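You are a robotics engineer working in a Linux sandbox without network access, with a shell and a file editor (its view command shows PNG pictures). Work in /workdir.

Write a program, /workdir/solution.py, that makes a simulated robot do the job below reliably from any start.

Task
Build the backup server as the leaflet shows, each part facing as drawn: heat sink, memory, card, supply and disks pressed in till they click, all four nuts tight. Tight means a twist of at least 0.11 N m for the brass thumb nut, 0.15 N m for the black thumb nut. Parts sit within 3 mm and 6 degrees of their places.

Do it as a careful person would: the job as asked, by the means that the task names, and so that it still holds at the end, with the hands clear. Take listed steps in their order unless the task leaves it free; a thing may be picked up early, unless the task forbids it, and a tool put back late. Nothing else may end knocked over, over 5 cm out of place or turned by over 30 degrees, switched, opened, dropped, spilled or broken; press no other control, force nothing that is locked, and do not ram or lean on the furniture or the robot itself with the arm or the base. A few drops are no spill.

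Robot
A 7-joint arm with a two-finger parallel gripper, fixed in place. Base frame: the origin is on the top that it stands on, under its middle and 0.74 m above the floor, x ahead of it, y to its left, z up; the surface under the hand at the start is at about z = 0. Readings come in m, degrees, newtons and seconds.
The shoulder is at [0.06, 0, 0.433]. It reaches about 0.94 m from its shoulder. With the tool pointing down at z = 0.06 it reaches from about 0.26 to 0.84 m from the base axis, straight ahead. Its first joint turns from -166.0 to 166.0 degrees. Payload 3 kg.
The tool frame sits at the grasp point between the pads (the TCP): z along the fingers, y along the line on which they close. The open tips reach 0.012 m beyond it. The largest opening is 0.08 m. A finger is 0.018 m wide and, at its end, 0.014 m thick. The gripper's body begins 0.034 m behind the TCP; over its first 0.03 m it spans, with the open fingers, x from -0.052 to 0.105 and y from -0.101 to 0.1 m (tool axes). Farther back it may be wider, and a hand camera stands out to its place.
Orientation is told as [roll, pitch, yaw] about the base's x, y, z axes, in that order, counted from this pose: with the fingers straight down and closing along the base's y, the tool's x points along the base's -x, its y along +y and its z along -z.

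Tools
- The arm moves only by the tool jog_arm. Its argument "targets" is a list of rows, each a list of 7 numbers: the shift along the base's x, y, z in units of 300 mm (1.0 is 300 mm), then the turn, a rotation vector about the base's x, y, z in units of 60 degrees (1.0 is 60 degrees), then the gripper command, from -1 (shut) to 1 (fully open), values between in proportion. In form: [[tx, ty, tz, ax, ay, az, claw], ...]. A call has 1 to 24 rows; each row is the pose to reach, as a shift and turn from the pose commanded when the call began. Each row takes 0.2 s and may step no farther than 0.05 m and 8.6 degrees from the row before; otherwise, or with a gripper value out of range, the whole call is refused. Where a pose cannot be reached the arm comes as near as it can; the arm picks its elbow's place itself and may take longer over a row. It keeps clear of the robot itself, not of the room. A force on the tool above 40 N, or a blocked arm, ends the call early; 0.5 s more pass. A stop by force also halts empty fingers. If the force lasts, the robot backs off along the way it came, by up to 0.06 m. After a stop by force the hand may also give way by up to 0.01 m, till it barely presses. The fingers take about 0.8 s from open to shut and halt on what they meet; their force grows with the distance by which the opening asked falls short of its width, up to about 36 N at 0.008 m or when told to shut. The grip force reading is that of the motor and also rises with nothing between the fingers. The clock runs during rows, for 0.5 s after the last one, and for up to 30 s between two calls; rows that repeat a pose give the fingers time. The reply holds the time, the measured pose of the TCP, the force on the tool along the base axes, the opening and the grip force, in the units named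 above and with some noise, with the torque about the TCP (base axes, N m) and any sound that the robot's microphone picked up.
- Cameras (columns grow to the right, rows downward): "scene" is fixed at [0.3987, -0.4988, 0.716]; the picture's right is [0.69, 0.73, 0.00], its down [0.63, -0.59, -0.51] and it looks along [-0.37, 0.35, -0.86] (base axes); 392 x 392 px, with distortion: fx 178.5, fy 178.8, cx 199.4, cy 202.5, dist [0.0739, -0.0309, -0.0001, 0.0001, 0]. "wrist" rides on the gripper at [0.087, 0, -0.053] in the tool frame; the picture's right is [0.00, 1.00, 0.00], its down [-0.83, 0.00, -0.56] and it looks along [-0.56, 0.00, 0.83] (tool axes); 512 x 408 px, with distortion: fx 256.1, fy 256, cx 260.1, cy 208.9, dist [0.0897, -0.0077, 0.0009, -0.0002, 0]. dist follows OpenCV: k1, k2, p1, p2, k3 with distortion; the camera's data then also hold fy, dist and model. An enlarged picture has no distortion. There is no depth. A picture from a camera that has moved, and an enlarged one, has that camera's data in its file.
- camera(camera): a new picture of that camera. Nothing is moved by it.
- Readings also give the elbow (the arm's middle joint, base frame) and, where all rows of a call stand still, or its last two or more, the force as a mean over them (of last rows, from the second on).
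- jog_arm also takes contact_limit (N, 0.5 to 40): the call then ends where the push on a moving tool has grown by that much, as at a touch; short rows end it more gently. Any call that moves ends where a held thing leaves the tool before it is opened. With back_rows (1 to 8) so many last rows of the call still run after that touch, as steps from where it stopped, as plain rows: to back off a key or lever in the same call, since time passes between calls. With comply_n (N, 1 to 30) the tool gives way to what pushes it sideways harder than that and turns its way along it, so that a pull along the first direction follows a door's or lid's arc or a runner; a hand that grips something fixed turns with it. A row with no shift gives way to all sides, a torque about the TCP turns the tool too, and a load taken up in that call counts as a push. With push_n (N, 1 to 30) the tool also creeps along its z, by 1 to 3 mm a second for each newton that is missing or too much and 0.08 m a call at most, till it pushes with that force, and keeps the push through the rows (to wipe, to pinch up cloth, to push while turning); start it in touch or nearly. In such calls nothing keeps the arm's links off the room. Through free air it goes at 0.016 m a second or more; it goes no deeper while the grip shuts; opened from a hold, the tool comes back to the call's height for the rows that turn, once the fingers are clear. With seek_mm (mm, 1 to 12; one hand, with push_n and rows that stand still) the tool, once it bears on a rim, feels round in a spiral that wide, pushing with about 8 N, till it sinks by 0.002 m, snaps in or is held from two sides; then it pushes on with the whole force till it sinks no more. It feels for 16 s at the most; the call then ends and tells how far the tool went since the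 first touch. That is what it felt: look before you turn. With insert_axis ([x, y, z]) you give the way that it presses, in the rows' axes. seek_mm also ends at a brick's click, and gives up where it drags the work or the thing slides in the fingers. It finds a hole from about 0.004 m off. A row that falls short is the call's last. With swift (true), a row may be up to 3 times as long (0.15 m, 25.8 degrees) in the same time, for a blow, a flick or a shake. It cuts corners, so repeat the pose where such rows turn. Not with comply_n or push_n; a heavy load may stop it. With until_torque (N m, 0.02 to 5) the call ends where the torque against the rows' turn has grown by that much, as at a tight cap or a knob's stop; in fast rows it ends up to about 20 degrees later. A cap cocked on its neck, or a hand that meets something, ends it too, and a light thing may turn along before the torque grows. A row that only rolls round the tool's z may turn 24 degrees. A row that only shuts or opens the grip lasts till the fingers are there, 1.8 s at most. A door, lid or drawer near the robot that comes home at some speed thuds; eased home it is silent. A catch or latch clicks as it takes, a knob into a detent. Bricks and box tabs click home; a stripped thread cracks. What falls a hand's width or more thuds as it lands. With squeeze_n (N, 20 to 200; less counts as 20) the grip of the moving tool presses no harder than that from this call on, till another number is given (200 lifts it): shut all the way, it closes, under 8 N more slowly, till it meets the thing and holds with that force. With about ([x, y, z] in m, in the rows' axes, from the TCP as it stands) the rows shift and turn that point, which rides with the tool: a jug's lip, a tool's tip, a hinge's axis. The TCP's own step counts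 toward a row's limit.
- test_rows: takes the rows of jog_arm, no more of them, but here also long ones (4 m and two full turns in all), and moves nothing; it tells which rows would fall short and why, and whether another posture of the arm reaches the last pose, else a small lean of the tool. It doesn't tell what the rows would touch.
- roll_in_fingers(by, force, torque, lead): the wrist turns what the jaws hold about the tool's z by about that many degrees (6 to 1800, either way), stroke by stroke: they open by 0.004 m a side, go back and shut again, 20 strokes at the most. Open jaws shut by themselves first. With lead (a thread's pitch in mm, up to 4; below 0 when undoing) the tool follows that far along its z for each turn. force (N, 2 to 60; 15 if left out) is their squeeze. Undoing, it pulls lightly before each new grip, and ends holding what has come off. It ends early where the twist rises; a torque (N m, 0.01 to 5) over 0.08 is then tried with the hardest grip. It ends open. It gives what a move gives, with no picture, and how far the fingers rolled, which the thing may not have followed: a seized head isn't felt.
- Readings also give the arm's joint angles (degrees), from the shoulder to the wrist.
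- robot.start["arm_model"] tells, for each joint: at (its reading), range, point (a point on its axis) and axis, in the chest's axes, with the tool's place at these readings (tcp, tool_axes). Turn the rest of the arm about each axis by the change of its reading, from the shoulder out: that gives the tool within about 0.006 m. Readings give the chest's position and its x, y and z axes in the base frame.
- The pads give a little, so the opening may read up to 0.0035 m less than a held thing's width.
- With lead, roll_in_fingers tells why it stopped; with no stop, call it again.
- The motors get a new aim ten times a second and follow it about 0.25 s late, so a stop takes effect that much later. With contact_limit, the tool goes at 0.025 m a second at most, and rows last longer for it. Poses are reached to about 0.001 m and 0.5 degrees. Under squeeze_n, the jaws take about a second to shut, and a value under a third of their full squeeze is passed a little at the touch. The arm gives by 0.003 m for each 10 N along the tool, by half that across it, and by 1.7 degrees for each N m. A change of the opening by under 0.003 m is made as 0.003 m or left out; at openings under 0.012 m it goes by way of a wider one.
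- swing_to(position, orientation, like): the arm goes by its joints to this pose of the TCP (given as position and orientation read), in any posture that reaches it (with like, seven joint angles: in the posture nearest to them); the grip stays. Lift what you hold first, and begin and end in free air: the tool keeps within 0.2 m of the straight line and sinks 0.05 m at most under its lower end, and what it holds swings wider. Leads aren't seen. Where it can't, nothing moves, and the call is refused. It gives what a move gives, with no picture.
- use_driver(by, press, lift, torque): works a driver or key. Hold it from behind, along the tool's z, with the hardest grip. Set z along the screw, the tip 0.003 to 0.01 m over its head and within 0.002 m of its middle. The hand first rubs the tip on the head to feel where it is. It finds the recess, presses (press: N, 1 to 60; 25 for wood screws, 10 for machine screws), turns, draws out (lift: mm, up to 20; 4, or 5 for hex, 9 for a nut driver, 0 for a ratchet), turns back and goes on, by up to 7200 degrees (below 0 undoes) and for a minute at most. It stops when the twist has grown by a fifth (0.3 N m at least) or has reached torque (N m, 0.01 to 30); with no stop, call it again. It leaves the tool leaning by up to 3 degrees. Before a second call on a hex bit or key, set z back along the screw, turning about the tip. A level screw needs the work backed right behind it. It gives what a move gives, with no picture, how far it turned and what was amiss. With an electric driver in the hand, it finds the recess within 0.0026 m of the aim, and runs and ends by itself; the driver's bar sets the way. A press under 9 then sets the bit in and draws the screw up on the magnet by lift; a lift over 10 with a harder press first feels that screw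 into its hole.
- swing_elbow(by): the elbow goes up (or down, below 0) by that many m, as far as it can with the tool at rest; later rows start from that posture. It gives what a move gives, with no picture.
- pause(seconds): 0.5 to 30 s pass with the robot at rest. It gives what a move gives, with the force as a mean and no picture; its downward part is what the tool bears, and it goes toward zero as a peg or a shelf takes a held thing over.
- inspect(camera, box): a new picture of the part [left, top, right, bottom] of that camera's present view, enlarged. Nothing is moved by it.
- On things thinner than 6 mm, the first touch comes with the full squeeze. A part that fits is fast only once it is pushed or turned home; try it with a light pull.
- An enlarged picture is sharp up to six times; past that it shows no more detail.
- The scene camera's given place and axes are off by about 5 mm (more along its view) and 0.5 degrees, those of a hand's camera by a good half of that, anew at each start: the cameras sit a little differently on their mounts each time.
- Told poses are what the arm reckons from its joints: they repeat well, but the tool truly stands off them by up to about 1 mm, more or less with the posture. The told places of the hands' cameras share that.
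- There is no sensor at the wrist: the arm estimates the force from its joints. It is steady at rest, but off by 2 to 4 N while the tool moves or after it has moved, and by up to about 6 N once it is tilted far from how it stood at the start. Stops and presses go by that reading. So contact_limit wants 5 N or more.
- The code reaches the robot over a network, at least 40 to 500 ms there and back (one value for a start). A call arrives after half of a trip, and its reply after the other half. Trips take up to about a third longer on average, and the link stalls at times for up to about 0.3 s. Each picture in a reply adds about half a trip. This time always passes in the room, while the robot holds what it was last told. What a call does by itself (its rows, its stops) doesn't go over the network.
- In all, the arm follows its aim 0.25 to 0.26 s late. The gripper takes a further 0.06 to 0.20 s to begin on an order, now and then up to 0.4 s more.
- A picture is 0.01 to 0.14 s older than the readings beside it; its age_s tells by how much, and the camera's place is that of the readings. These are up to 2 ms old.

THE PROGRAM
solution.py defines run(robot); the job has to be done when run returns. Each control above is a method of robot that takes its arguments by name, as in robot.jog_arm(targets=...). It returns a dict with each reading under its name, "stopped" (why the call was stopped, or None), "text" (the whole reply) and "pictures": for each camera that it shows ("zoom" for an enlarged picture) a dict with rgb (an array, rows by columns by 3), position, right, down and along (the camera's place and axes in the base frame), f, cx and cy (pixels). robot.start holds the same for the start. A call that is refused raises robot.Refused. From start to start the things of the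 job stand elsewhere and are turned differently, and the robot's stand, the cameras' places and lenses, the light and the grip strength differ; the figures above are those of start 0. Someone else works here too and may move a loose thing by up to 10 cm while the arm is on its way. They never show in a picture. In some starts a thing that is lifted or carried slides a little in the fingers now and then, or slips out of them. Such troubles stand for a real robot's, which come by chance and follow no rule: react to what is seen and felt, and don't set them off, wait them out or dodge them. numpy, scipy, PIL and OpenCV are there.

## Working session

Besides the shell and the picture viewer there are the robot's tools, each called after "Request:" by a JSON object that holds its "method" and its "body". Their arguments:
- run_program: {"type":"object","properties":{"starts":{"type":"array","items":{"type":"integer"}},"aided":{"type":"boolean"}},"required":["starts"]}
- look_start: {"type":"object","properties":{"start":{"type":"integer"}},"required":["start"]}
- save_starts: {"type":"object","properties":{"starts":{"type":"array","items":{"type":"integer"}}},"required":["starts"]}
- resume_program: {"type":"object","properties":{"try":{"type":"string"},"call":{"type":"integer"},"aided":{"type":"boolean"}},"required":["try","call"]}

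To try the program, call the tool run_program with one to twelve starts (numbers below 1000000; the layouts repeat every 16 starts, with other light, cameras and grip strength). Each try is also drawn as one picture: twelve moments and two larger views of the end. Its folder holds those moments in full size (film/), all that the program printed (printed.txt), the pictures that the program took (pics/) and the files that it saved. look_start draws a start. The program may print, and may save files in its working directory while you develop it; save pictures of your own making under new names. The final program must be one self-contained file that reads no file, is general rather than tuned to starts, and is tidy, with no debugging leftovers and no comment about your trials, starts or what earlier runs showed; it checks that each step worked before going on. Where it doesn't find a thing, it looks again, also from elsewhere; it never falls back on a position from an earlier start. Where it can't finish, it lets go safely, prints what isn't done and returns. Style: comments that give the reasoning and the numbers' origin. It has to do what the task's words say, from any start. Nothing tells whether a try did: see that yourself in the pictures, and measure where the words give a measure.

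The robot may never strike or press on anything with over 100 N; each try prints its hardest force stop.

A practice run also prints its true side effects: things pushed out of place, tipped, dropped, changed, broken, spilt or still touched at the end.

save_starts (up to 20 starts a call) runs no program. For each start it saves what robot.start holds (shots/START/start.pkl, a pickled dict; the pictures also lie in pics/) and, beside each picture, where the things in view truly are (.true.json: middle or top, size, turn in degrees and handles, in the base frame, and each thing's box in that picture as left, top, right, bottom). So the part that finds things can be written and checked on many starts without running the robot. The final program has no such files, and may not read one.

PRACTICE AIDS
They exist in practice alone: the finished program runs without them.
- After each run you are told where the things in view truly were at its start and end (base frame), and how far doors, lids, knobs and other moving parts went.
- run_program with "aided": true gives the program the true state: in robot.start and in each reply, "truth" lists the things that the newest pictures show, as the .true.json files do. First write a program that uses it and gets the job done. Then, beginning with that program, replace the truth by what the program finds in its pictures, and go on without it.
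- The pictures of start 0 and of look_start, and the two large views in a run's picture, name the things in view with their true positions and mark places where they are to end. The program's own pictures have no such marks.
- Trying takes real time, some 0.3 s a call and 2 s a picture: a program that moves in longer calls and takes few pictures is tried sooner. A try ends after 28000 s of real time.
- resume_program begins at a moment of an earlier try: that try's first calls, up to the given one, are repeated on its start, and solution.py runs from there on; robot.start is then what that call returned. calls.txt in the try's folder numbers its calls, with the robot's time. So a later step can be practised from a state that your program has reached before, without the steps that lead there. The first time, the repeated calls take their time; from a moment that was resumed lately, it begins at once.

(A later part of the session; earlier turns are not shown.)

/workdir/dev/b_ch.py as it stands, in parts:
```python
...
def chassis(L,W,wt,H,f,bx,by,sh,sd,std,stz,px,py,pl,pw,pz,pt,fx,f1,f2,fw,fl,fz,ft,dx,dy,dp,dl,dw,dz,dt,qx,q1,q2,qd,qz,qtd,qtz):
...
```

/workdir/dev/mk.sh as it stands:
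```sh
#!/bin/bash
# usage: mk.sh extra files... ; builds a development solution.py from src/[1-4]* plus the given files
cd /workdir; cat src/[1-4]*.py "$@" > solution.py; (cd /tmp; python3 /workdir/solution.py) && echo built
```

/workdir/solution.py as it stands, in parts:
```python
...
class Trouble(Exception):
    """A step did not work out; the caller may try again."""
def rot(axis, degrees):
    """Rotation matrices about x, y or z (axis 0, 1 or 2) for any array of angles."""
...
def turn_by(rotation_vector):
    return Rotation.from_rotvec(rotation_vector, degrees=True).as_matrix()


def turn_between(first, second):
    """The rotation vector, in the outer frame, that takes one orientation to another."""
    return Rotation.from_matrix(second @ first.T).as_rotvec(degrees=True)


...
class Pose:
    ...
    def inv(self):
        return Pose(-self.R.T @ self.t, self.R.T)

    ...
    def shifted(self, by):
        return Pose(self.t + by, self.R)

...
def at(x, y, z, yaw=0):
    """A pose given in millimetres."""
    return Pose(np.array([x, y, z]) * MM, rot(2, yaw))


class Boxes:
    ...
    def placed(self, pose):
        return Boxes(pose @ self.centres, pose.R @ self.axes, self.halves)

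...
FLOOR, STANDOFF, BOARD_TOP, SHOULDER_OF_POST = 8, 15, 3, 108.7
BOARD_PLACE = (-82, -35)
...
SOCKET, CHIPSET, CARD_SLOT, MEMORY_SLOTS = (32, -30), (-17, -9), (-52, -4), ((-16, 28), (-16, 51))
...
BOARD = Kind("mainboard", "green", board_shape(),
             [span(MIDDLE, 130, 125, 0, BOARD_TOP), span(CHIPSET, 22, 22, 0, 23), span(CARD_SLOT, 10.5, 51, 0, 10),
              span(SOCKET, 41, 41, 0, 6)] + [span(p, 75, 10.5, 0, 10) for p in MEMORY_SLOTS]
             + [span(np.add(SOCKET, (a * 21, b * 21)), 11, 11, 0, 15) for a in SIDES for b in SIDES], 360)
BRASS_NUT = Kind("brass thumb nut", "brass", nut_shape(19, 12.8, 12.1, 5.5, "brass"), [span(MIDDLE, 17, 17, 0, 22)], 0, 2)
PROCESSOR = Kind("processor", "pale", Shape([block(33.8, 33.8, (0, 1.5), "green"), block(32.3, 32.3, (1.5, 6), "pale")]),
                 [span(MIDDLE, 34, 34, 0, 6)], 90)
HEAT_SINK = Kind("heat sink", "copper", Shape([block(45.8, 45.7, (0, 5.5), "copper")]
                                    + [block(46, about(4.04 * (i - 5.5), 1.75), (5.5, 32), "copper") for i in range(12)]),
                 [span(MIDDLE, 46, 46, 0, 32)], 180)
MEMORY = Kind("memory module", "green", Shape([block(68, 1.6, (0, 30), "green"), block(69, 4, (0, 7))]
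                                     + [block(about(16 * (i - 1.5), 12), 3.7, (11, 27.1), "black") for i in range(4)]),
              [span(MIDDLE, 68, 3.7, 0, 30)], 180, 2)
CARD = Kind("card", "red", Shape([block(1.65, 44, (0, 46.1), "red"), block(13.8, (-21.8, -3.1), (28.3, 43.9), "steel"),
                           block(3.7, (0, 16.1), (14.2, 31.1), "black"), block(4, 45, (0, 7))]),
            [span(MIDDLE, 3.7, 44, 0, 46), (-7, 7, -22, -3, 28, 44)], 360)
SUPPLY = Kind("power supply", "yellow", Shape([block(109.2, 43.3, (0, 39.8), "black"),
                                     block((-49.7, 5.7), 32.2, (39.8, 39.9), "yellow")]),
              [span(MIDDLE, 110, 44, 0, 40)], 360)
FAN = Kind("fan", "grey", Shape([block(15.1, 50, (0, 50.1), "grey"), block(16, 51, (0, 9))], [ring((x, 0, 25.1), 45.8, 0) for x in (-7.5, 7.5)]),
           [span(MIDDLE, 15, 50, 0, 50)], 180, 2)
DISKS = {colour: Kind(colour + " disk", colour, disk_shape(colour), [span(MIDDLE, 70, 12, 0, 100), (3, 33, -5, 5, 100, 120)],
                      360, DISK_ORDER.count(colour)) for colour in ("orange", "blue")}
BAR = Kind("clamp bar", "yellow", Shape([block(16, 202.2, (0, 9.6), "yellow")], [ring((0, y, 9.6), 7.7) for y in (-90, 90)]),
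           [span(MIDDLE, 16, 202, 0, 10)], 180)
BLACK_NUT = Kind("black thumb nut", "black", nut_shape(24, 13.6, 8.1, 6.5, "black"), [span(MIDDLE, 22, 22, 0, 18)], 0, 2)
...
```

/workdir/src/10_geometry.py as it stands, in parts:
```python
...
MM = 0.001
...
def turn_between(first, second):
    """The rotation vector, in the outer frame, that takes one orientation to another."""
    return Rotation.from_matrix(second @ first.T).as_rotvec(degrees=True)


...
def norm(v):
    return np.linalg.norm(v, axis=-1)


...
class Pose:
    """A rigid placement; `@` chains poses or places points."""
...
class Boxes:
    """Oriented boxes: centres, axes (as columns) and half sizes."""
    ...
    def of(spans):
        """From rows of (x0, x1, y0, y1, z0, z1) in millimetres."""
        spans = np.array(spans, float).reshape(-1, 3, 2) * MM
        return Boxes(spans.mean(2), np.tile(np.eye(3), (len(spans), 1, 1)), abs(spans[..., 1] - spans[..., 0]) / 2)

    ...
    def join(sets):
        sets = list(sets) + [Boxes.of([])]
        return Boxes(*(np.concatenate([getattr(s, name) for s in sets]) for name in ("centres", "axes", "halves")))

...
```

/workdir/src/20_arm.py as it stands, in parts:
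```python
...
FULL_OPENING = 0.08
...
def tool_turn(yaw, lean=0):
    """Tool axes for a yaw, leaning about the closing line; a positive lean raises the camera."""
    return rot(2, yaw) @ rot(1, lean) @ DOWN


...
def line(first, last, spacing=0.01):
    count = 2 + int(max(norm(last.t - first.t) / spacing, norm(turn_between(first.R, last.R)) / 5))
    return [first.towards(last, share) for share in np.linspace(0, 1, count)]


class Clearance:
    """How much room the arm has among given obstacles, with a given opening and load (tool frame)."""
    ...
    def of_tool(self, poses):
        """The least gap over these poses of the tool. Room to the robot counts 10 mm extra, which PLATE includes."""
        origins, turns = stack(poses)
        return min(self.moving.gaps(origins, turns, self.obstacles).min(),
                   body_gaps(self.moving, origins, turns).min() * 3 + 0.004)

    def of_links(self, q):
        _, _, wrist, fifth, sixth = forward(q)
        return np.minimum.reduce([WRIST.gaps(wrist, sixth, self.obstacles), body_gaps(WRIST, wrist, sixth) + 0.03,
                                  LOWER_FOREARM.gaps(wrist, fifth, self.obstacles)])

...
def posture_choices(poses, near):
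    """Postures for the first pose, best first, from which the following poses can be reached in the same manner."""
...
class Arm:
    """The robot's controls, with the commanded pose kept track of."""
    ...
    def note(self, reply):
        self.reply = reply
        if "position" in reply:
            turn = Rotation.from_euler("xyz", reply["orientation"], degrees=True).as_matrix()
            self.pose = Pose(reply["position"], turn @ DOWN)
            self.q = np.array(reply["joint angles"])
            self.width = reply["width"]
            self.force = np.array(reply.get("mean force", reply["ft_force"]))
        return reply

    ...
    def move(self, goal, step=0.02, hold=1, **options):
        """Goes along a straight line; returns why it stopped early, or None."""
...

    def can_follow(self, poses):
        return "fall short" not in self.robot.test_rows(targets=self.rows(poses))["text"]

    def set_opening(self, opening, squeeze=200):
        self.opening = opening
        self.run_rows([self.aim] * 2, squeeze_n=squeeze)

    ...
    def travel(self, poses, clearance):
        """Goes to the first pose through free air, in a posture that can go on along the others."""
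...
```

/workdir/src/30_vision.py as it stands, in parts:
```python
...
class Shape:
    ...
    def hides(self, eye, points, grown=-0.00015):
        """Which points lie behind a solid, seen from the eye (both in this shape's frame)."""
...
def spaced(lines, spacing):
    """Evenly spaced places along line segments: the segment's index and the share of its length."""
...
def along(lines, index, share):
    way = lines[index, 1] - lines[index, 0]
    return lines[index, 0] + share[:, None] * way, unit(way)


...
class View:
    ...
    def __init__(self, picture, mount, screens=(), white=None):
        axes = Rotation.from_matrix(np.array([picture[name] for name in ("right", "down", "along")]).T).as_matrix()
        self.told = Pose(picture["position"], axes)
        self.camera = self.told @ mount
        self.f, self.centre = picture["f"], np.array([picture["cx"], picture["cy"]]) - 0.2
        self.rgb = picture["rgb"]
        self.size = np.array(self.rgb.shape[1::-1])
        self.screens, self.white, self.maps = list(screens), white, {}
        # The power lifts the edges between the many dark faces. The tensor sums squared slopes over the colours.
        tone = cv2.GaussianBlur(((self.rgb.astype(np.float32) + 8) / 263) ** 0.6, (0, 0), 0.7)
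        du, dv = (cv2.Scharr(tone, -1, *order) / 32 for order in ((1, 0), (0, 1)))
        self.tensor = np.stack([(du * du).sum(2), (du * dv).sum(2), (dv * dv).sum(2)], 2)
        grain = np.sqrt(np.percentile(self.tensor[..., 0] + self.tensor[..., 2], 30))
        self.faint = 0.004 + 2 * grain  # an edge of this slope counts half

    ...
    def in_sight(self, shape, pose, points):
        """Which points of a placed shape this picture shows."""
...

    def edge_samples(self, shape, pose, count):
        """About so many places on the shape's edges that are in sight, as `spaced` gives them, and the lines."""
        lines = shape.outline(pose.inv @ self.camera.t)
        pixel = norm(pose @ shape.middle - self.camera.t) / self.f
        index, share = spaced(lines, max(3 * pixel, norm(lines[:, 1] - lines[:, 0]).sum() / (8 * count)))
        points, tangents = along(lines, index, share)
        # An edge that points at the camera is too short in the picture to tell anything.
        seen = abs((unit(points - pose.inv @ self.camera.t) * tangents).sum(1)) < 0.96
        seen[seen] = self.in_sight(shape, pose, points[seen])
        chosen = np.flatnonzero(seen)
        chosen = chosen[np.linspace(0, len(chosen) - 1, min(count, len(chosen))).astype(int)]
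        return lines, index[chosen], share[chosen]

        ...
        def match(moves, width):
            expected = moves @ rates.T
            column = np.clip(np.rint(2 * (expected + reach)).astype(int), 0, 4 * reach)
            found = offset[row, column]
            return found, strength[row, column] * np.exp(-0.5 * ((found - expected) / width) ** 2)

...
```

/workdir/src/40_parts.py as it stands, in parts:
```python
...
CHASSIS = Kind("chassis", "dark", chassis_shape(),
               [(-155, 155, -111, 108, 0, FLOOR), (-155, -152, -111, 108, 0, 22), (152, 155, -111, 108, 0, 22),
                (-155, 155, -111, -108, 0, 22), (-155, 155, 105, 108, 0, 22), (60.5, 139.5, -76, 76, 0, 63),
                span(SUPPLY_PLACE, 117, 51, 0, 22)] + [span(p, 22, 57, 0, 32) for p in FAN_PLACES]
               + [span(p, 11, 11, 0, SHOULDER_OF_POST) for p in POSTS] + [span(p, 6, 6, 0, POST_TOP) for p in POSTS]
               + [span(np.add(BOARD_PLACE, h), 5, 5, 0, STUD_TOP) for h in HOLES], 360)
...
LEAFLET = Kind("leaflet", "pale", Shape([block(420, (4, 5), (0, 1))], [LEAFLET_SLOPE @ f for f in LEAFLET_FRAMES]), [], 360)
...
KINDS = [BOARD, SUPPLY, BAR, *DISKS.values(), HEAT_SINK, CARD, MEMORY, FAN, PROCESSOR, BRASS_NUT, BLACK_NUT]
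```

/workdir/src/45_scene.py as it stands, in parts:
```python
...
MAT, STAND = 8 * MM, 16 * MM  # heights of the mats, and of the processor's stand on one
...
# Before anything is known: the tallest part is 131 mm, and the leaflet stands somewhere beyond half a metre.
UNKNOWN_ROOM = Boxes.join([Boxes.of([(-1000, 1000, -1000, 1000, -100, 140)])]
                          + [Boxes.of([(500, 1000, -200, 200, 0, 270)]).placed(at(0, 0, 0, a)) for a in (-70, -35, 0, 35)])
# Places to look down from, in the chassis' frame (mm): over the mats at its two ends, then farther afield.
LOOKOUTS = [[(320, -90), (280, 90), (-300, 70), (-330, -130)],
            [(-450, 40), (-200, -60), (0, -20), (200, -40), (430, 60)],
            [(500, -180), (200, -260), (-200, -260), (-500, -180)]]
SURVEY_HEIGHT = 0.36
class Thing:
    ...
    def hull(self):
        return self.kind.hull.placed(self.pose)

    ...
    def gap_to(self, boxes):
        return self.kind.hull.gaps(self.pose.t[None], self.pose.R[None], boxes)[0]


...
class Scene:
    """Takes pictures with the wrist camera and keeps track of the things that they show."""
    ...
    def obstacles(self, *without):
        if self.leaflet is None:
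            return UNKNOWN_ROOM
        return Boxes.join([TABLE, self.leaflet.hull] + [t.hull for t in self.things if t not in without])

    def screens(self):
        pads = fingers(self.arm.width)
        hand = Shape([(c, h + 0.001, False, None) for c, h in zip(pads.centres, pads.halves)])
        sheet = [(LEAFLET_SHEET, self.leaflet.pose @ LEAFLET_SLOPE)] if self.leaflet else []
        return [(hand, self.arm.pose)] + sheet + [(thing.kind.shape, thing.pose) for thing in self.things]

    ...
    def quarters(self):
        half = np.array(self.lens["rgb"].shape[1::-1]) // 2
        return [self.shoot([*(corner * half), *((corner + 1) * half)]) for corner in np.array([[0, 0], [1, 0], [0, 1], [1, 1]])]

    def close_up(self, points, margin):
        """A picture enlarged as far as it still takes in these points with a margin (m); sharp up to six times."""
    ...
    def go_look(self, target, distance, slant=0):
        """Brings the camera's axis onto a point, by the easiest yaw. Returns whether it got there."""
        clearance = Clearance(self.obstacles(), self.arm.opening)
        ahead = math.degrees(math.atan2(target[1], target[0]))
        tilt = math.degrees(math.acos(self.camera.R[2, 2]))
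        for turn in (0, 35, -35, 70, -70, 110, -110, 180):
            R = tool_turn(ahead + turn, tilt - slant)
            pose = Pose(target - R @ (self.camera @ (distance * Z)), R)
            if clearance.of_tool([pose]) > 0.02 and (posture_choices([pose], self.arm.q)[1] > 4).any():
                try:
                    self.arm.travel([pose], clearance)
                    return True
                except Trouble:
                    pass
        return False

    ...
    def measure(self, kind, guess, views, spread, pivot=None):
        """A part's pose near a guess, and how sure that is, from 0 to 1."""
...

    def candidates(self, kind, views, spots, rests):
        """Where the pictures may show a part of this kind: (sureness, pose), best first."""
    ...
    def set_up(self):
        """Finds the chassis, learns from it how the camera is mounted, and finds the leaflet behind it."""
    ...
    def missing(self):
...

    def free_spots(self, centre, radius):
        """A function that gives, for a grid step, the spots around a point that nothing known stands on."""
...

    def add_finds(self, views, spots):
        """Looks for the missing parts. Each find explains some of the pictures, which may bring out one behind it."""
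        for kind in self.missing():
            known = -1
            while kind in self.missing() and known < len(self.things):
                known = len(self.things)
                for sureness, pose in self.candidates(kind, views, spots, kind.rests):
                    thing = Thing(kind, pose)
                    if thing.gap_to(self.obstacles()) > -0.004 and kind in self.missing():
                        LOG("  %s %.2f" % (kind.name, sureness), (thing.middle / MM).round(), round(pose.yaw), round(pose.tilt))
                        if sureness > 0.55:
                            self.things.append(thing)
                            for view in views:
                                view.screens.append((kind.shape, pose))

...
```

View /tmp/m.png

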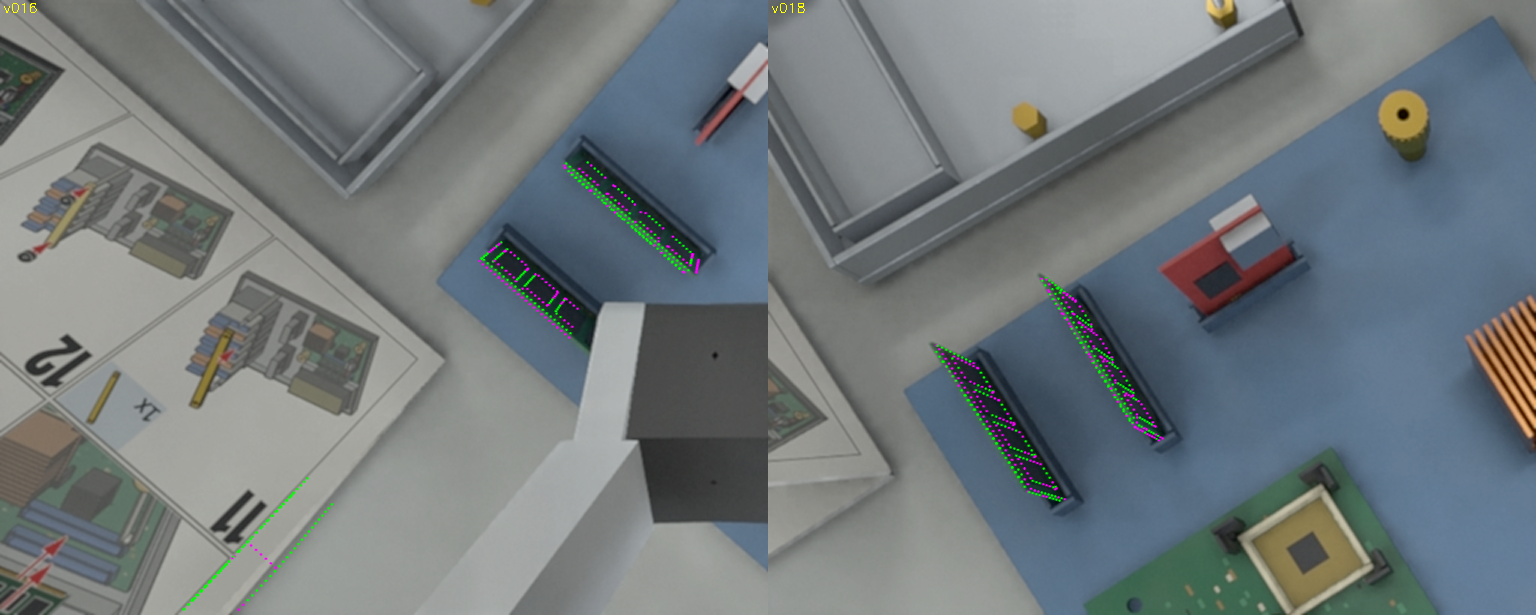

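```bash
cd /workdir && python3 - <<'EOF'
p='src/45_scene.py'; s=open(p).read()
a=s.index('    def add_finds')
s=s[:a]+'''    def scan(self, centre, radius):
        """Looks for the missing parts from where the camera is, and checks each in an enlarged picture."""
        views, refuted = self.quarters(), []
        for kind in self.missing():
            known = -1
            while kind in self.missing() and known < len(self.things):  # one find may bring out another behind it
                known = len(self.things)
                for promise, guess in self.candidates(kind, views, self.free_spots(centre, radius), kind.rests):
                    thing = Thing(kind, guess)
                    if (promise < 0.45 or kind not in self.missing() or thing.gap_to(self.obstacles()) < -0.004
                            or any(norm(other.middle - thing.middle) < 0.004 and other.kind is kind for other in refuted)):
                        continue
                    view = self.close_up(guess @ kind.shape.corners, 0.01)
                    thing.pose, sureness = self.measure(kind, guess, [view], (2, 2, 4, 1.5, 1.5, 3))
                    sureness *= view.cover(kind.shape, thing.pose) ** 0.5
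                    LOG("  %s %s %.2f %.2f" % (view.name, kind.name, promise, sureness), (thing.middle / MM).round(), round(thing.pose.yaw), round(thing.pose.tilt))
                    if sureness > 0.55:
                        self.things.append(thing)
                        for view in views:
                            view.screens.append((kind.shape, thing.pose))
                    else:
                        refuted.append(Thing(kind, guess))

    def survey(self):
        """Looks over the table, from more and more places, till no part is missing."""
        self.arm.set_opening(0)
        for x, y in LOOKOUTS:
            target = self.chassis.pose @ (np.array([x, y, 0]) * MM)
            if self.missing() and self.go_look(target, SURVEY_HEIGHT):
                self.scan(target, 0.25)


'''
s=s.replace('''LOOKOUTS = [[(320, -90), (280, 90), (-300, 70), (-330, -130)],
            [(-450, 40), (-200, -60), (0, -20), (200, -40), (430, 60)],
            [(500, -180), (200, -260), (-200, -260), (-500, -180)]]''','''LOOKOUTS = [(320, -90), (290, 100), (-300, 70), (-330, -130), (-430, 40), (-200, -60), (0, -20), (200, 20), (400, 130),
            (500, -180), (200, -260), (-200, -260), (-500, -180)]''')
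s=s.replace('''        clearance = Clearance(self.obstacles(), self.arm.opening)
        ahead''','''        clearance = Clearance(Boxes.join([self.obstacles(), ANY_PART]), self.arm.opening)
        ahead''')
s=s.replace('''UNKNOWN_ROOM = Boxes.join([Boxes.of([(-1000, 1000, -1000, 1000, -100, 140)])]
                          + [Boxes''','''ANY_PART = Boxes.of([(-1000, 1000, -1000, 1000, -100, 140)])
UNKNOWN_ROOM = Boxes.join([ANY_PART] + [Boxes''')
open(p,'w').write(s)
p='src/30_vision.py'; s=open(p).read()
s=s.replace('''    def edge_samples(''','''    def cover(self, shape, pose):
        """The share of a shape's edges that is neither out of the picture nor behind something else."""
        points = along(shape.lines, *spaced(shape.lines, norm(shape.lines[:, 1] - shape.lines[:, 0]).sum() / 300))[0]
        return self.in_sight(shape, pose, points).sum() / max((~shape.hides(pose.inv @ self.camera.t, points)).sum(), 1)

    def edge_samples(''')
open(p,'w').write(s)
EOF
cat > dev/debug.py <<'EOF'


import pickle, time, base64, zlib, re
np.set_printoptions(suppress=True, linewidth=220, precision=2)
_log = open("log.txt", "a")
def LOG(*a):
    print(*[("%.2f" % x if isinstance(x, float) else x) for x in a], file=_log, flush=True)
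_shots = [0]; _calls = [0]
_shoot = Scene.shoot
def _shoot_saved(self, box):
    view = _shoot(self, box); _shots[0] += 1
    state = dict(rgb=cv2.imencode(".png", view.rgb)[1], told=(view.told.t, view.told.R), f=view.f, centre=view.centre, mount=(self.mount.t, self.mount.R), white=self.white,
                 tool=(self.arm.pose.t, self.arm.pose.R), width=self.arm.width, things=[(t.kind.name, t.pose.t, t.pose.R) for t in self.things])
    view.name = "v%03d" % _shots[0]
    pickle.dump(state, open(view.name + ".pkl", "wb"))
    return view
Scene.shoot = _shoot_saved
_trace = open("trace.txt", "a")
class Counted:
    def __init__(self, robot):
        self._robot = robot; self.start = robot.start; self.Refused = robot.Refused
    def __getattr__(self, name):
        def call(**k):
            _calls[0] += 1
            short = {a: b for a, b in k.items() if a not in ("targets", "position", "orientation", "like", "camera")}
            try:
                r = getattr(self._robot, name)(**k)
            except self._robot.Refused as e:
                print(_calls[0], name, short, "REFUSED", e, file=_trace, flush=True); raise
            text = [l for l in r["text"].split("\n") if l and not re.match(r"(time_s|position|orientation|ft_force|wrist_torque|width|grasp_force|joint angles|elbow|chest)", l)]
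            if name == "inspect": print(_calls[0], "v%03d" % (_shots[0] + 1), file=_trace, flush=True)
            elif "position" in r: print(_calls[0], name, len(k.get("targets", [])), short, "t", r["time_s"], np.array(r["position"]) * 1000, r["orientation"], "F", r["ft_force"], "T", r["wrist_torque"], "w", r["width"], r["grasp_force"], "|", " / ".join(text), file=_trace, flush=True)
            else: print(_calls[0], name, " / ".join(text)[:300], file=_trace, flush=True)
            return r
        return call
_KIND = {k.name: k for k in KINDS + [CHASSIS, LEAFLET]}
def checkpoint(scene, name):
    P = lambda p: (p.t.tolist(), p.R.tolist())
    arm = scene.arm
    state = dict(calls=_calls[0], shots=_shots[0], mount=P(scene.mount), white=list(map(float, scene.white)), camera=P(scene.camera), aim=P(arm.aim), opening=arm.opening,
                 lens={k: (np.array(v).tolist() if k != "rgb" else v.shape) for k, v in scene.lens.items() if k in ("rgb", "f", "cx", "cy", "dist")},
                 things=[(t.kind.name, P(t.pose), t.fitted) for t in scene.things], leaflet=P(scene.leaflet.pose))
    open("cp_%s.txt" % name, "w").write(repr(state)); LOG("== checkpoint", name, _calls[0], "cpu", time.process_time())
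def restore(robot, state):
    _calls[0], _shots[0] = state["calls"], state["shots"]
    arm = Arm(robot); arm.opening = state["opening"]; arm.aim = Pose(*state["aim"])
    if "position" not in robot.start: arm.note(robot.pause(seconds=0.5))
    scene = Scene.__new__(Scene); scene.arm = arm; scene.lens = dict(state["lens"]); scene.lens["rgb"] = np.zeros(state["lens"]["rgb"], np.uint8)
    scene.camera, scene.mount, scene.white = Pose(*state["camera"]), Pose(*state["mount"]), np.array(state["white"])
    scene.things, scene.sketches, scene.held = [], {}, None
    for name, pose, fitted in state["things"]:
        scene.things.append(Thing(_KIND[name], Pose(*pose))); scene.things[-1].fitted = fitted
    scene.chassis = scene.things[0]; scene.leaflet = Thing(LEAFLET, Pose(*state["leaflet"]))
    return scene
EOF
cat > dev/p_survey.py <<'EOF'
def run(robot):
    robot=Counted(robot); arm=Arm(robot); scene=Scene(arm)
    scene.set_up(); scene.survey(); arm.set_opening(0); checkpoint(scene,'survey')
    print('missing',[k.name for k in scene.missing()],_shots,_calls)
EOF
dev/mk.sh dev/debug.py dev/p_survey.py
```

```text
built
```

Request:
{"method": "run_program", "body": {"starts": [3,9]}}

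```text
start 3: the program ran to its end; ended at 54 s after 59 calls; force stops 0; side effects: none; picture: runs/016_start3/film.png
truly, at the start (base frame, m): server chassis middle [0.298, -0.046, 0.065], turned -90.0 degrees; mainboard middle [0.353, 0.343, 0.02], turned -89.0 degrees; processor middle [0.197, 0.369, 0.019], turned -89.0 degrees; cooling fan middle [0.275, -0.255, 0.033], turned -90.0 degrees; cooling fan middle [0.275, -0.31, 0.033], turned -90.0 degrees; clamp bar middle [0.325, -0.468, 0.013], turned -90.0 degrees; brass thumb nut middle [0.195, 0.234, 0.019], turned -89.0 degrees; brass thumb nut middle [0.197, 0.184, 0.019], turned -89.0 degrees; heat sink middle [0.199, 0.299, 0.024], turned -89.0 degrees; memory module middle [0.401, 0.204, 0.023], turned -89.0 degrees; memory module middle [0.351, 0.203, 0.023], turned -89.0 degrees; network card middle [0.286, 0.201, 0.031], turned -89.0 degrees; power supply middle [0.187, -0.298, 0.028], turned -90.0 degrees; hard disk middle [0.391, -0.275, 0.068], turned -90.0 degrees; hard disk middle [0.345, -0.275, 0.068], turned -90.0 degrees; hard disk middle [0.437, -0.275, 0.068], turned -90.0 degrees
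truly, at the end (base frame, m): server chassis middle [0.298, -0.046, 0.065], turned -90.0 degrees; mainboard middle [0.353, 0.343, 0.02], turned -89.0 degrees; processor middle [0.197, 0.369, 0.019], turned -89.0 degrees; cooling fan middle [0.275, -0.255, 0.033], turned -90.0 degrees; cooling fan middle [0.275, -0.31, 0.033], turned -90.0 degrees; clamp bar middle [0.325, -0.468, 0.013], turned -90.0 degrees; brass thumb nut middle [0.195, 0.234, 0.019], turned -89.0 degrees; brass thumb nut middle [0.197, 0.184, 0.019], turned -89.0 degrees; heat sink middle [0.199, 0.299, 0.024], turned -89.0 degrees; memory module middle [0.401, 0.204, 0.023], turned -89.0 degrees; memory module middle [0.351, 0.203, 0.023], turned -89.0 degrees; network card middle [0.286, 0.201, 0.031], turned -89.0 degrees; power supply middle [0.187, -0.298, 0.028], turned -90.0 degrees; hard disk middle [0.391, -0.275, 0.068], turned -90.0 degrees; hard disk middle [0.345, -0.275, 0.068], turned -90.0 degrees; hard disk middle [0.437, -0.275, 0.068], turned -90.0 degrees
missing [] [43] [59]

start 9: the program ran to its end; ended at 78 s after 59 calls; force stops 0; side effects: none; picture: runs/016_start9/film.png
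truly, at the start (base frame, m): server chassis middle [0.263, -0.053, 0.065], turned -89.0 degrees; mainboard middle [0.315, 0.335, 0.02], turned -90.0 degrees; cooling fan middle [0.236, -0.391, 0.033], turned -137.0 degrees; cooling fan middle [0.225, -0.31, 0.033], turned -90.0 degrees; clamp bar middle [0.275, -0.468, 0.013], turned -90.0 degrees; brass thumb nut middle [0.052, 0.321, 0.009], turned -16.0 degrees; memory module middle [0.36, 0.195, 0.023], turned -90.0 degrees; memory module middle [0.31, 0.195, 0.023], turned -90.0 degrees; network card middle [0.245, 0.195, 0.031], turned -90.0 degrees; power supply middle [0.137, -0.298, 0.028], turned -90.0 degrees; hard disk middle [0.341, -0.275, 0.068], turned -90.0 degrees; hard disk middle [0.295, -0.275, 0.068], turned -90.0 degrees; hard disk middle [0.387, -0.275, 0.068], turned -90.0 degrees; hard disk middle [0.387, -0.38, 0.068], turned -90.0 degrees; hard disk middle [0.341, -0.38, 0.068], turned -90.0 degrees; hard disk middle [0.295, -0.38, 0.068], turned -90.0 degrees
truly, at the end (base frame, m): server chassis middle [0.263, -0.053, 0.065], turned -89.0 degrees; mainboard middle [0.315, 0.335, 0.02], turned -90.0 degrees; processor middle [0.16, 0.365, 0.019], turned -90.0 degrees; cooling fan middle [0.236, -0.391, 0.033], turned -137.0 degrees; cooling fan middle [0.225, -0.31, 0.033], turned -90.0 degrees; clamp bar middle [0.275, -0.468, 0.013], turned -90.0 degrees; brass thumb nut middle [0.155, 0.23, 0.019], turned -90.0 degrees; brass thumb nut middle [0.052, 0.321, 0.009], turned -16.0 degrees; heat sink middle [0.16, 0.295, 0.024], turned -90.0 degrees; memory module middle [0.36, 0.195, 0.023], turned -90.0 degrees; memory module middle [0.31, 0.195, 0.023], turned -90.0 degrees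; network card middle [0.245, 0.195, 0.031], turned -90.0 degrees; power supply middle [0.137, -0.298, 0.028], turned -90.0 degrees; hard disk middle [0.341, -0.275, 0.068], turned -90.0 degrees; hard disk middle [0.295, -0.275, 0.068], turned -90.0 degrees; hard disk middle [0.387, -0.275, 0.068], turned -90.0 degrees
missing [] [42] [59]
```

```bash
cd /workdir && cat runs/016_start3/log.txt runs/016_start9/log.txt | cut -c1-110; head -5 runs/016_start3/trace.txt; tail -2 runs/016_start3/calls.txt
```

```text
chassis [np.float64(0.65), np.float64(0.28)]
mount [ 1.24 -2.23 -3.67] [-0.27  0.37 -0.7 ] chassis [298.45 -45.16   0.01] -89.19 leaflet [ -5.5  165.57   0
  v010 power supply 0.72 0.85 [ 186. -298.   31.] -90 0
  v011 clamp bar 0.61 0.50 [ 348. -466.   12.] 90 0
  v012 clamp bar 0.48 0.39 [ 393. -466.   12.] 91 0
  v013 orange disk 0.76 0.67 [ 344. -273.   69.] -90 0
  v014 orange disk 0.72 0.66 [ 391. -378.   69.] -90 1
  v015 blue disk 0.81 0.75 [ 437. -377.   69.] -90 1
  v016 blue disk 0.79 0.71 [ 345. -378.   68.] -90 0
  v017 blue disk 0.78 0.70 [ 391. -272.   68.] -90 1
  v018 blue disk 0.67 0.62 [ 436. -272.   69.] 91 0
  v019 fan 0.82 0.88 [ 274. -309.   35.] 90 0
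  v020 fan 0.67 0.74 [ 274. -254.   35.] 90 0
  v021 brass thumb nut 0.55 0.40 [ 236. -468.   11.] 1 92
  v022 brass thumb nut 0.51 0.19 [ 229. -466.   14.] -1 1
  v023 brass thumb nut 0.51 0.25 [ 417. -467.    6.] -151 91
  v024 brass thumb nut 0.45 0.18 [ 410. -460.   18.] 1 2
  v025 black thumb nut 0.82 0.68 [ 200. -404.   19.] -1 3
  v026 black thumb nut 0.59 0.65 [  75. -367.   10.] 1 1
  v031 clamp bar 0.92 0.95 [ 325. -468.   12.] 90 1
  v036 mainboard 0.75 0.77 [350. 343.  21.] -88 0
  v037 heat sink 0.80 0.75 [197. 298.  26.] 92 0
  v038 card 0.74 0.68 [284. 201.  29.] -88 1
  v039 memory module 0.73 0.79 [400. 204.  20.] 92 1
  v040 memory module 0.70 0.78 [350. 200.  17.] 92 0
  v041 processor 0.74 0.64 [191. 370.  14.] 1 4
  v042 brass thumb nut 0.79 0.74 [195. 233.  22.] 2 0
  v043 brass thumb nut 0.78 0.75 [196. 184.  23.] 1 0
== checkpoint survey 59 cpu 14.66
chassis [np.float64(0.62), np.float64(0.39), np.float64(0.26)]
mount [-3.7  -0.11 -1.23] [-0.32 -0.1  -0.18] chassis [265.2  -53.08   0.  ] -88.22 leaflet [ -7.44 150.34   0
  v010 power supply 0.70 0.83 [ 137. -298.   30.] -90 1
  v011 clamp bar 0.69 0.69 [ 276. -467.   14.] 90 1
  v012 orange disk 0.78 0.73 [ 295. -274.   69.] -90 1
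  v013 orange disk 0.76 0.71 [ 342. -379.   69.] -90 1
  v014 blue disk 0.81 0.71 [ 296. -379.   69.] -90 1
  v015 blue disk 0.78 0.76 [ 388. -379.   70.] -90 1
  v016 blue disk 0.75 0.68 [ 341. -274.   69.] -90 1
  v017 blue disk 0.70 0.64 [ 387. -273.   69.] 90 0
  v018 fan 0.88 0.92 [ 236. -390.   35.] 43 0
  v019 fan 0.82 0.87 [ 225. -309.   35.] 90 0
  v020 black thumb nut 0.80 0.79 [  98. -429.   18.] 0 1
  v021 black thumb nut 0.65 0.76 [  35. -404.   10.] 0 0
  v026 processor 0.50 0.23 [ 485. -545.   -0.] 10 18
  v031 mainboard 0.75 0.76 [315. 334.  21.] -90 0
  v032 heat sink 0.78 0.71 [160. 294.  25.] 90 0
  v033 card 0.75 0.70 [245. 194.  29.] -90 1
  v034 memory module 0.74 0.74 [360. 195.  25.] 90 0
  v035 memory module 0.65 0.77 [310. 192.  24.] 90 0
  v036 processor 0.74 0.70 [158. 364.  17.] 0 1
  v037 brass thumb nut 0.81 0.71 [156. 229.  22.] -1 0
  v042 brass thumb nut 0.66 0.71 [ 53. 321.   8.] 75 92
== checkpoint survey 59 cpu 14.99
1 jog_arm 2 {'squeeze_n': 200} t 1.6 [476.2  91.1 290.2] [0.0, 0.2, -0.1] F [0.5, 0.1, 0.0] T [0.0, 0.05, -0.02] w 0.0 32.5 | mean force: [0.49, 0.03, 0.0] / joints allow a turn about the tool's z of: [110.0, -220.0]
2 swing_to 0 {} t 3.4 [390.   -0.6 325.9] [0.0, 34.1, -0.1] F [2.2, 2.4, -1.5] T [-0.26, 0.25, 0.03] w 0.0 32.6 | 
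3 v001
4 swing_to 0 {} t 7.5 [375.5 -48.3 267.4] [0.1, 1.3, -90.6] F [1.0, 1.4, -1.0] T [-0.07, 0.05, 0.0] w 0.0 32.5 | 
5 swing_to 0 {} t 8.4 [370.  -60.6 259.8] [-0.1, -0.1, -94.2] F [0.4, 1.8, 0.1] T [-0.14, 0.0, -0.01] w 0.0 32.4 | 
58 52.7 s inspect
59 53.8 s jog_arm
```

```bash
cd /workdir && cat > src/50_handling.py <<'EOF'
# ---------------------------------------------------------------------------------------------------------------------
# Handling: picking a part up and bringing it to its place
# ---------------------------------------------------------------------------------------------------------------------

# Where each part is gripped: the TCP in its frame (mm), the closing line's yaw (0 is along y), its width there (mm).
# The tips reach 12 mm below the TCP and stay clear of the rims and neighbours at the part's place.
HOLDS = {BOARD: [((*CHIPSET, 18), 0, 22), ((*CHIPSET, 28.5), 90, 22)],
         BRASS_NUT: [((0, 0, 23), yaw, 17.5) for yaw in range(0, 180, 15)],
         PROCESSOR: [((0, 0, 13.8), yaw, 33.8) for yaw in (0, 90)],
         HEAT_SINK: [((0, 0, 29), yaw, 46) for yaw in (0, 90)],
         MEMORY: [((0, 0, 27), 90, 68)],
         CARD: [((0, -12, 42), 90, 13.8), ((0, 0, 41), 0, 44)],
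         SUPPLY: [((0, 0, 33), 0, 43.3)],
         FAN: [((0, 0, 46), 90, 15), ((0, 0, 45), 0, 50)],
         DISKS["blue"]: [((18, 0, 114), 90, 29.4)],
         DISKS["orange"]: [((18, 0, 114), 90, 29.4)],
         BAR: [((0, 0, 14), 90, 16)],
         BLACK_NUT: [((0, 0, 22), yaw, 22.5) for yaw in range(0, 180, 15)]}
PLAY = 9 * MM  # the fingers open this much wider than the part
TOUCH = 7  # N; the force reading wanders by up to 4 N while the arm moves
CARRY_FLOOR = Boxes.of([(-1000, 1000, -1000, 1000, -100, 50)])  # room for a low thing that someone has moved


class Grip:
    def __init__(self, tool, width):
        self.tool, self.width = tool, width  # the tool's pose in the part's frame
        self.opening = min(width + PLAY, FULL_OPENING)


def grips(kind):
    return [Grip(Pose(np.array(point) * MM, tool_turn(yaw + flip)), width * MM)
            for point, yaw, width in HOLDS[kind] for flip in (0, 180)]


def alike(kind, pose):
    """All poses in which a part looks as it does in this one."""
    return [pose @ at(0, 0, 0, yaw) for yaw in range(0, 360, kind.period or 15)]


class Handler:
    def __init__(self, scene):
        self.scene, self.arm = scene, scene.arm
        self.held = self.grip = None

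    def ease(self, tool, clearance):
        """How comfortably the tool gets to a pose from above: up to 2, and below 0 where it cannot."""
        above = tool.shifted(0.08 * Z)
        gap = clearance.of_tool(line(tool, above))
        if gap < 0.001:
            return -9
        choices, room = posture_choices([tool, above], self.arm.q)
        if len(choices):
            room = room[clearance.of_links(choices) > 0.01]
        return min(gap / 0.008, 1) + min(room.max() / 12, 1) if len(room) and room.max() > 2 else -9

    def choose(self, thing, goal):
        """The best grip, and the best of the poses that are as good as the goal; None if no grip does for both."""
        obstacles, known, options = self.scene.obstacles(thing), {}, []

        def ease(tool, opening):
            key = tuple(np.round(np.r_[tool.t * 10, tool.R.ravel(), opening * 10], 2) + 0)
            if key not in known:
                known[key] = self.ease(tool, Clearance(obstacles, opening))
            return known[key]

        for rank, grip in enumerate(grips(thing.kind)):
            here = ease(thing.pose @ grip.tool, grip.opening)
            for place in alike(thing.kind, goal) if here > 0 else []:
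                there = ease(place @ grip.tool, grip.opening)
                turn = norm(turn_between(self.arm.aim.R, thing.pose.R @ grip.tool.R)) + norm(turn_between(thing.pose.R, place.R))
                if there > 0:
                    options.append((here + 2 * there - turn / 900 - 0.2 * (rank // 2) * bool(thing.kind.period), grip, place))
        LOG("choose", thing.kind.name, sorted([round(float(o[0]), 2) for o in options])[::-1][:6])
        return max(options, key=lambda option: option[0])[1:] if options else None

    def come_over(self, tool, height, clearance):
        """Travels to high above a pose of the tool and sinks to this height over it."""
        travelling = Clearance(Boxes.join([clearance.obstacles, CARRY_FLOOR]), self.arm.opening, self.load())
        high = self.clear_above(tool.shifted(height * Z), travelling)
        self.arm.travel(line(high, tool, 0.04), travelling)
        if self.arm.move(tool.shifted(height * Z)):
            raise Trouble("stopped on the way down")

    def clear_above(self, tool, clearance):
        heights = np.arange(0, 0.2, 0.01)
        return next((tool.shifted(h * Z) for h in heights if clearance.of_tool([tool.shifted(h * Z)]) > 0.028), tool.shifted(0.1 * Z))

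    def rise(self):
        """Goes straight up till the hand and its load are clear of everything."""
        obstacles = Boxes.join([self.scene.obstacles(self.held), CARRY_FLOOR])
        return self.arm.move(self.clear_above(self.arm.aim, Clearance(obstacles, self.arm.opening, self.load())))

    def load(self):
        return self.held and self.held.kind.hull.placed(self.grip.tool.inv)

    def pick(self, thing, goal):
        """Picks a part up with a grip that also suits the goal, and returns the goal in the facing chosen."""
        arm, scene, kind = self.arm, self.scene, thing.kind
        for _ in range(3):
            choice = self.choose(thing, goal)
            if not choice:
                raise Trouble("no grip suits the " + kind.name)
            grip, place = choice
            arm.set_opening(grip.opening)
            planned = thing.pose @ grip.tool
            self.come_over(planned, 0.05, Clearance(scene.obstacles(), grip.opening))
            if not scene.refresh(thing):
                self.rise()
                raise Trouble("the " + kind.name + " is gone")
            tool = thing.pose @ grip.tool
            LOG("pick", kind.name, "off plan", (tool.t - planned.t) / MM, turn_between(planned.R, tool.R))
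            if norm(tool.t - planned.t) < 0.008 and norm(turn_between(planned.R, tool.R)) < 8:
                break
            self.rise()
        arm.settle(tool.shifted(0.022 * Z))
        if arm.shift(tool.t - arm.pose.t, contact_limit=TOUCH):
            raise Trouble("the fingers met something beside the " + kind.name)
        arm.set_opening(0)
        LOG("  gripped", arm.width / MM, (arm.pose.t - tool.t) / MM)
        if not -0.004 < arm.width - grip.width < 0.002:
            raise Trouble("the fingers did not close on the " + kind.name)
        self.held, self.grip = thing, Grip(thing.pose.inv @ arm.pose, arm.width)
        arm.shift(0.025 * Z, step=0.006)
        self.rise()
        return place

    def look_at_load(self):
        """Measures how the part sits in the fingers now."""
        thing = self.held
        thing.pose = self.arm.pose @ self.grip.tool.inv
        view = self.scene.close_up(thing.pose @ thing.kind.shape.corners, 0.012)
        pose, sureness = self.scene.measure(thing.kind, thing.pose, [view], (1, 1, 1, 1, 1, 1.5), self.grip.tool.t)
        LOG("  load", view.name, sureness, (thing.pose.inv @ pose).t / MM, turn_between(np.eye(3), (thing.pose.inv @ pose).R))
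        thing.pose = pose
        self.grip = Grip(pose.inv @ self.arm.pose, self.grip.width)

    def look_at_base(self, base, point):
        """Measures the chassis or the board around a point."""
        view = self.scene.close_up(point[None], 0.06)
        pose, sureness = self.scene.measure(base.kind, base.pose, [view], (1.5, 1.5, 0.7, 0.2, 0.2, 0.5), base.pose.inv @ point)
        LOG("  base", view.name, sureness, (pose @ (base.pose.inv @ point) - point) / MM, turn_between(base.pose.R, pose.R))
        return pose

    def line_up(self, base, seat, height):
        """Brings the held part to this height straight over its seat, which is given in the frame of a base."""
        arm = self.arm
        clearance = Clearance(self.scene.obstacles(self.held), arm.opening, self.load())
        self.come_over(base.pose @ seat @ self.grip.tool, height + 0.008, clearance)
        self.look_at_load()
        there = self.look_at_base(base, (base.pose @ seat).t) @ seat
        arm.settle((there @ self.grip.tool).shifted(height * Z))
        return there

    def release(self):
        self.held.pose = self.arm.pose @ self.grip.tool.inv
        self.arm.set_opening(self.grip.opening + 0.002)
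        self.held = None
EOF
python3 - <<'EOF'
p='/workdir/src/20_arm.py'; s=open(p).read()
s=s.replace('''    def can_follow(''','''    def shift(self, by, **options):
        return self.move(self.aim.shifted(by), **options)

    def settle(self, goal):
        """Goes to a nearby pose exactly: the arm stops up to 1 mm off its aim, but its readings tell by how much."""
        for _ in range(4):
            miss, turn = goal.t - self.pose.t, turn_between(self.pose.R, goal.R)
            LOG("    settle", miss / MM, turn)
            if norm(miss) < 0.25 * MM and norm(turn) < 0.25:
                break
            if self.move(Pose(self.aim.t + miss, turn_by(turn) @ self.aim.R), step=0.01):
                raise Trouble("stopped while lining up")

    def can_follow(''')
open(p,'w').write(s)
p='/workdir/src/45_scene.py'; s=open(p).read()
s=s.replace('''    def survey(self):''','''    def refresh(self, thing):
        """Measures a loose part anew from close by; returns whether it is still about there."""
        kind = thing.kind
        view = self.close_up(thing.pose @ kind.shape.corners, 0.012)
        view.screens = [(shape, pose) for shape, pose in view.screens if pose is not thing.pose]
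        guesses = [thing.pose] + [thing.pose @ at(0, 0, 0, 180)] * (kind.period == 360)
        found = [self.measure(kind, guess, [view], (2.5, 2.5, 3, 1.5, 1.5, 3)) for guess in guesses]
        pose, sureness = max(found, key=lambda entry: entry[1])
        LOG("  refresh", view.name, [round(float(f[1]), 2) for f in found], pose.t / MM, pose.yaw, pose.tilt)
        if sureness < 0.45:
            return False
        level = min((0, MAT) + (STAND,) * (kind is PROCESSOR), key=lambda z: abs(z - pose.t[2]))
        if pose.tilt < 3 and abs(level - pose.t[2]) < 0.004:  # it stands flat, which tells more than the picture does
            towards = pose.t - view.camera.t
            flat = Pose(pose.t + towards * (level - pose.t[2]) / towards[2], rot(2, pose.yaw if kind.period else thing.pose.yaw))
            pose, sureness = self.measure(kind, flat, [view], (1, 1, 0.3, 0.05, 0.05, 1.5 if kind.period else 0.01))
            LOG("  flat", sureness, pose.t / MM, pose.yaw, pose.tilt)
        thing.pose = pose
        return True

    def survey(self):''')
open(p,'w').write(s)
EOF
cat > dev/mk.sh <<'EOF'
#!/bin/bash
# usage: mk.sh program.py [run folder] [checkpoint] ; builds a development solution.py
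cd /workdir; cat src/*.py dev/debug.py > solution.py
if [ -n "$2" ]; then echo "STATE = $(cat runs/$2/cp_$3.txt)" >> solution.py; grep -o "'calls': [0-9]*" runs/$2/cp_$3.txt; else echo "STATE = None" >> solution.py; fi
cat $1 >> solution.py; (cd /tmp; python3 /workdir/solution.py) && echo built
EOF
cat > dev/p1.py <<'EOF'
def run(robot):
    robot=Counted(robot); scene=restore(robot,STATE); arm=scene.arm; h=Handler(scene)
    board=next(t for t in scene.things if t.kind is BOARD)
    seat=at(*BOARD_PLACE,STANDOFF)
    place=h.pick(board,scene.chassis.pose@seat)
    there=h.line_up(scene.chassis,seat,0.019)
    h.look_at_load(); h.look_at_base(scene.chassis,there.t)
    LOG(arm.shift(-0.022*Z,contact_limit=TOUCH), ((arm.pose@h.grip.tool.inv).t-there.t)/MM)
    h.release(); board.fitted=True; h.rise()
    scene.refresh(board); LOG((scene.chassis.pose.inv@board.pose).t/MM)
    arm.set_opening(0.03); checkpoint(scene,'board')
EOF
dev/mk.sh dev/p1.py 016_start3 survey
```

```text
'calls': 59
built
```

Request:
{"method": "resume_program", "body": {"try": "016_start3", "call": 59}}

```text
start 3: the program crashed; ended at 76 s after 19 calls; force stops 0; side effects: bs main is still touched; picture: runs/017_start3/film.png
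truly, at the start (base frame, m): server chassis middle [0.298, -0.046, 0.065], turned -90.0 degrees; mainboard middle [0.353, 0.343, 0.02], turned -89.0 degrees; processor middle [0.197, 0.369, 0.019], turned -89.0 degrees; cooling fan middle [0.275, -0.255, 0.033], turned -90.0 degrees; cooling fan middle [0.275, -0.31, 0.033], turned -90.0 degrees; clamp bar middle [0.325, -0.468, 0.013], turned -90.0 degrees; brass thumb nut middle [0.195, 0.234, 0.019], turned -89.0 degrees; brass thumb nut middle [0.197, 0.184, 0.019], turned -89.0 degrees; heat sink middle [0.199, 0.299, 0.024], turned -89.0 degrees; memory module middle [0.401, 0.204, 0.023], turned -89.0 degrees; memory module middle [0.351, 0.203, 0.023], turned -89.0 degrees; network card middle [0.286, 0.201, 0.031], turned -89.0 degrees; power supply middle [0.187, -0.298, 0.028], turned -90.0 degrees; hard disk middle [0.391, -0.275, 0.068], turned -90.0 degrees; hard disk middle [0.345, -0.275, 0.068], turned -90.0 degrees; hard disk middle [0.437, -0.275, 0.068], turned -90.0 degrees
truly, at the end (base frame, m): server chassis middle [0.298, -0.046, 0.065], turned -90.0 degrees; mainboard middle [0.268, 0.043, 0.093], turned -89.0 degrees; processor middle [0.197, 0.369, 0.019], turned -89.0 degrees; cooling fan middle [0.275, -0.255, 0.033], turned -90.0 degrees; cooling fan middle [0.275, -0.31, 0.033], turned -90.0 degrees; clamp bar middle [0.325, -0.468, 0.013], turned -90.0 degrees; brass thumb nut middle [0.195, 0.234, 0.019], turned -89.0 degrees; brass thumb nut middle [0.197, 0.184, 0.019], turned -89.0 degrees; heat sink middle [0.199, 0.299, 0.024], turned -89.0 degrees; memory module middle [0.401, 0.204, 0.023], turned -89.0 degrees; network card middle [0.286, 0.201, 0.031], turned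 -89.0 degrees; power supply middle [0.187, -0.298, 0.028], turned -90.0 degrees; hard disk middle [0.391, -0.275, 0.068], turned -90.0 degrees; hard disk middle [0.345, -0.275, 0.068], turned -90.0 degrees; hard disk middle [0.437, -0.275, 0.068], turned -90.0 degrees; hard disk middle [0.437, -0.38, 0.068], turned -90.0 degrees
Traceback (most recent call last):
  File "solution.py", line 1455, in run
    there=h.line_up(scene.chassis,seat,0.019)
  File "solution.py", line 1385, in line_up
    self.come_over(base.pose @ seat @ self.grip.tool, height + 0.008, clearance)
    ~~~~~~~~~~~~~~^^^^^^^^^^^^^^^^^^^^^^^^^^^^^^^^^^^^^^^^^^^^^^^^^^^^^^^^^^^^^^
  File "solution.py", line 1317, in come_over
    self.arm.travel(line(high, tool, 0.04), travelling)
    ~~~~~~~~~~~~~~~^^^^^^^^^^^^^^^^^^^^^^^^^^^^^^^^^^^^
  File "solution.py", line 421, in travel
    raise Trouble("found no clear way to " + np.array2string(poses[0].t, precision=3))
<run_path>.Trouble: found no clear way to [0.253 0.053 0.1  ]
```

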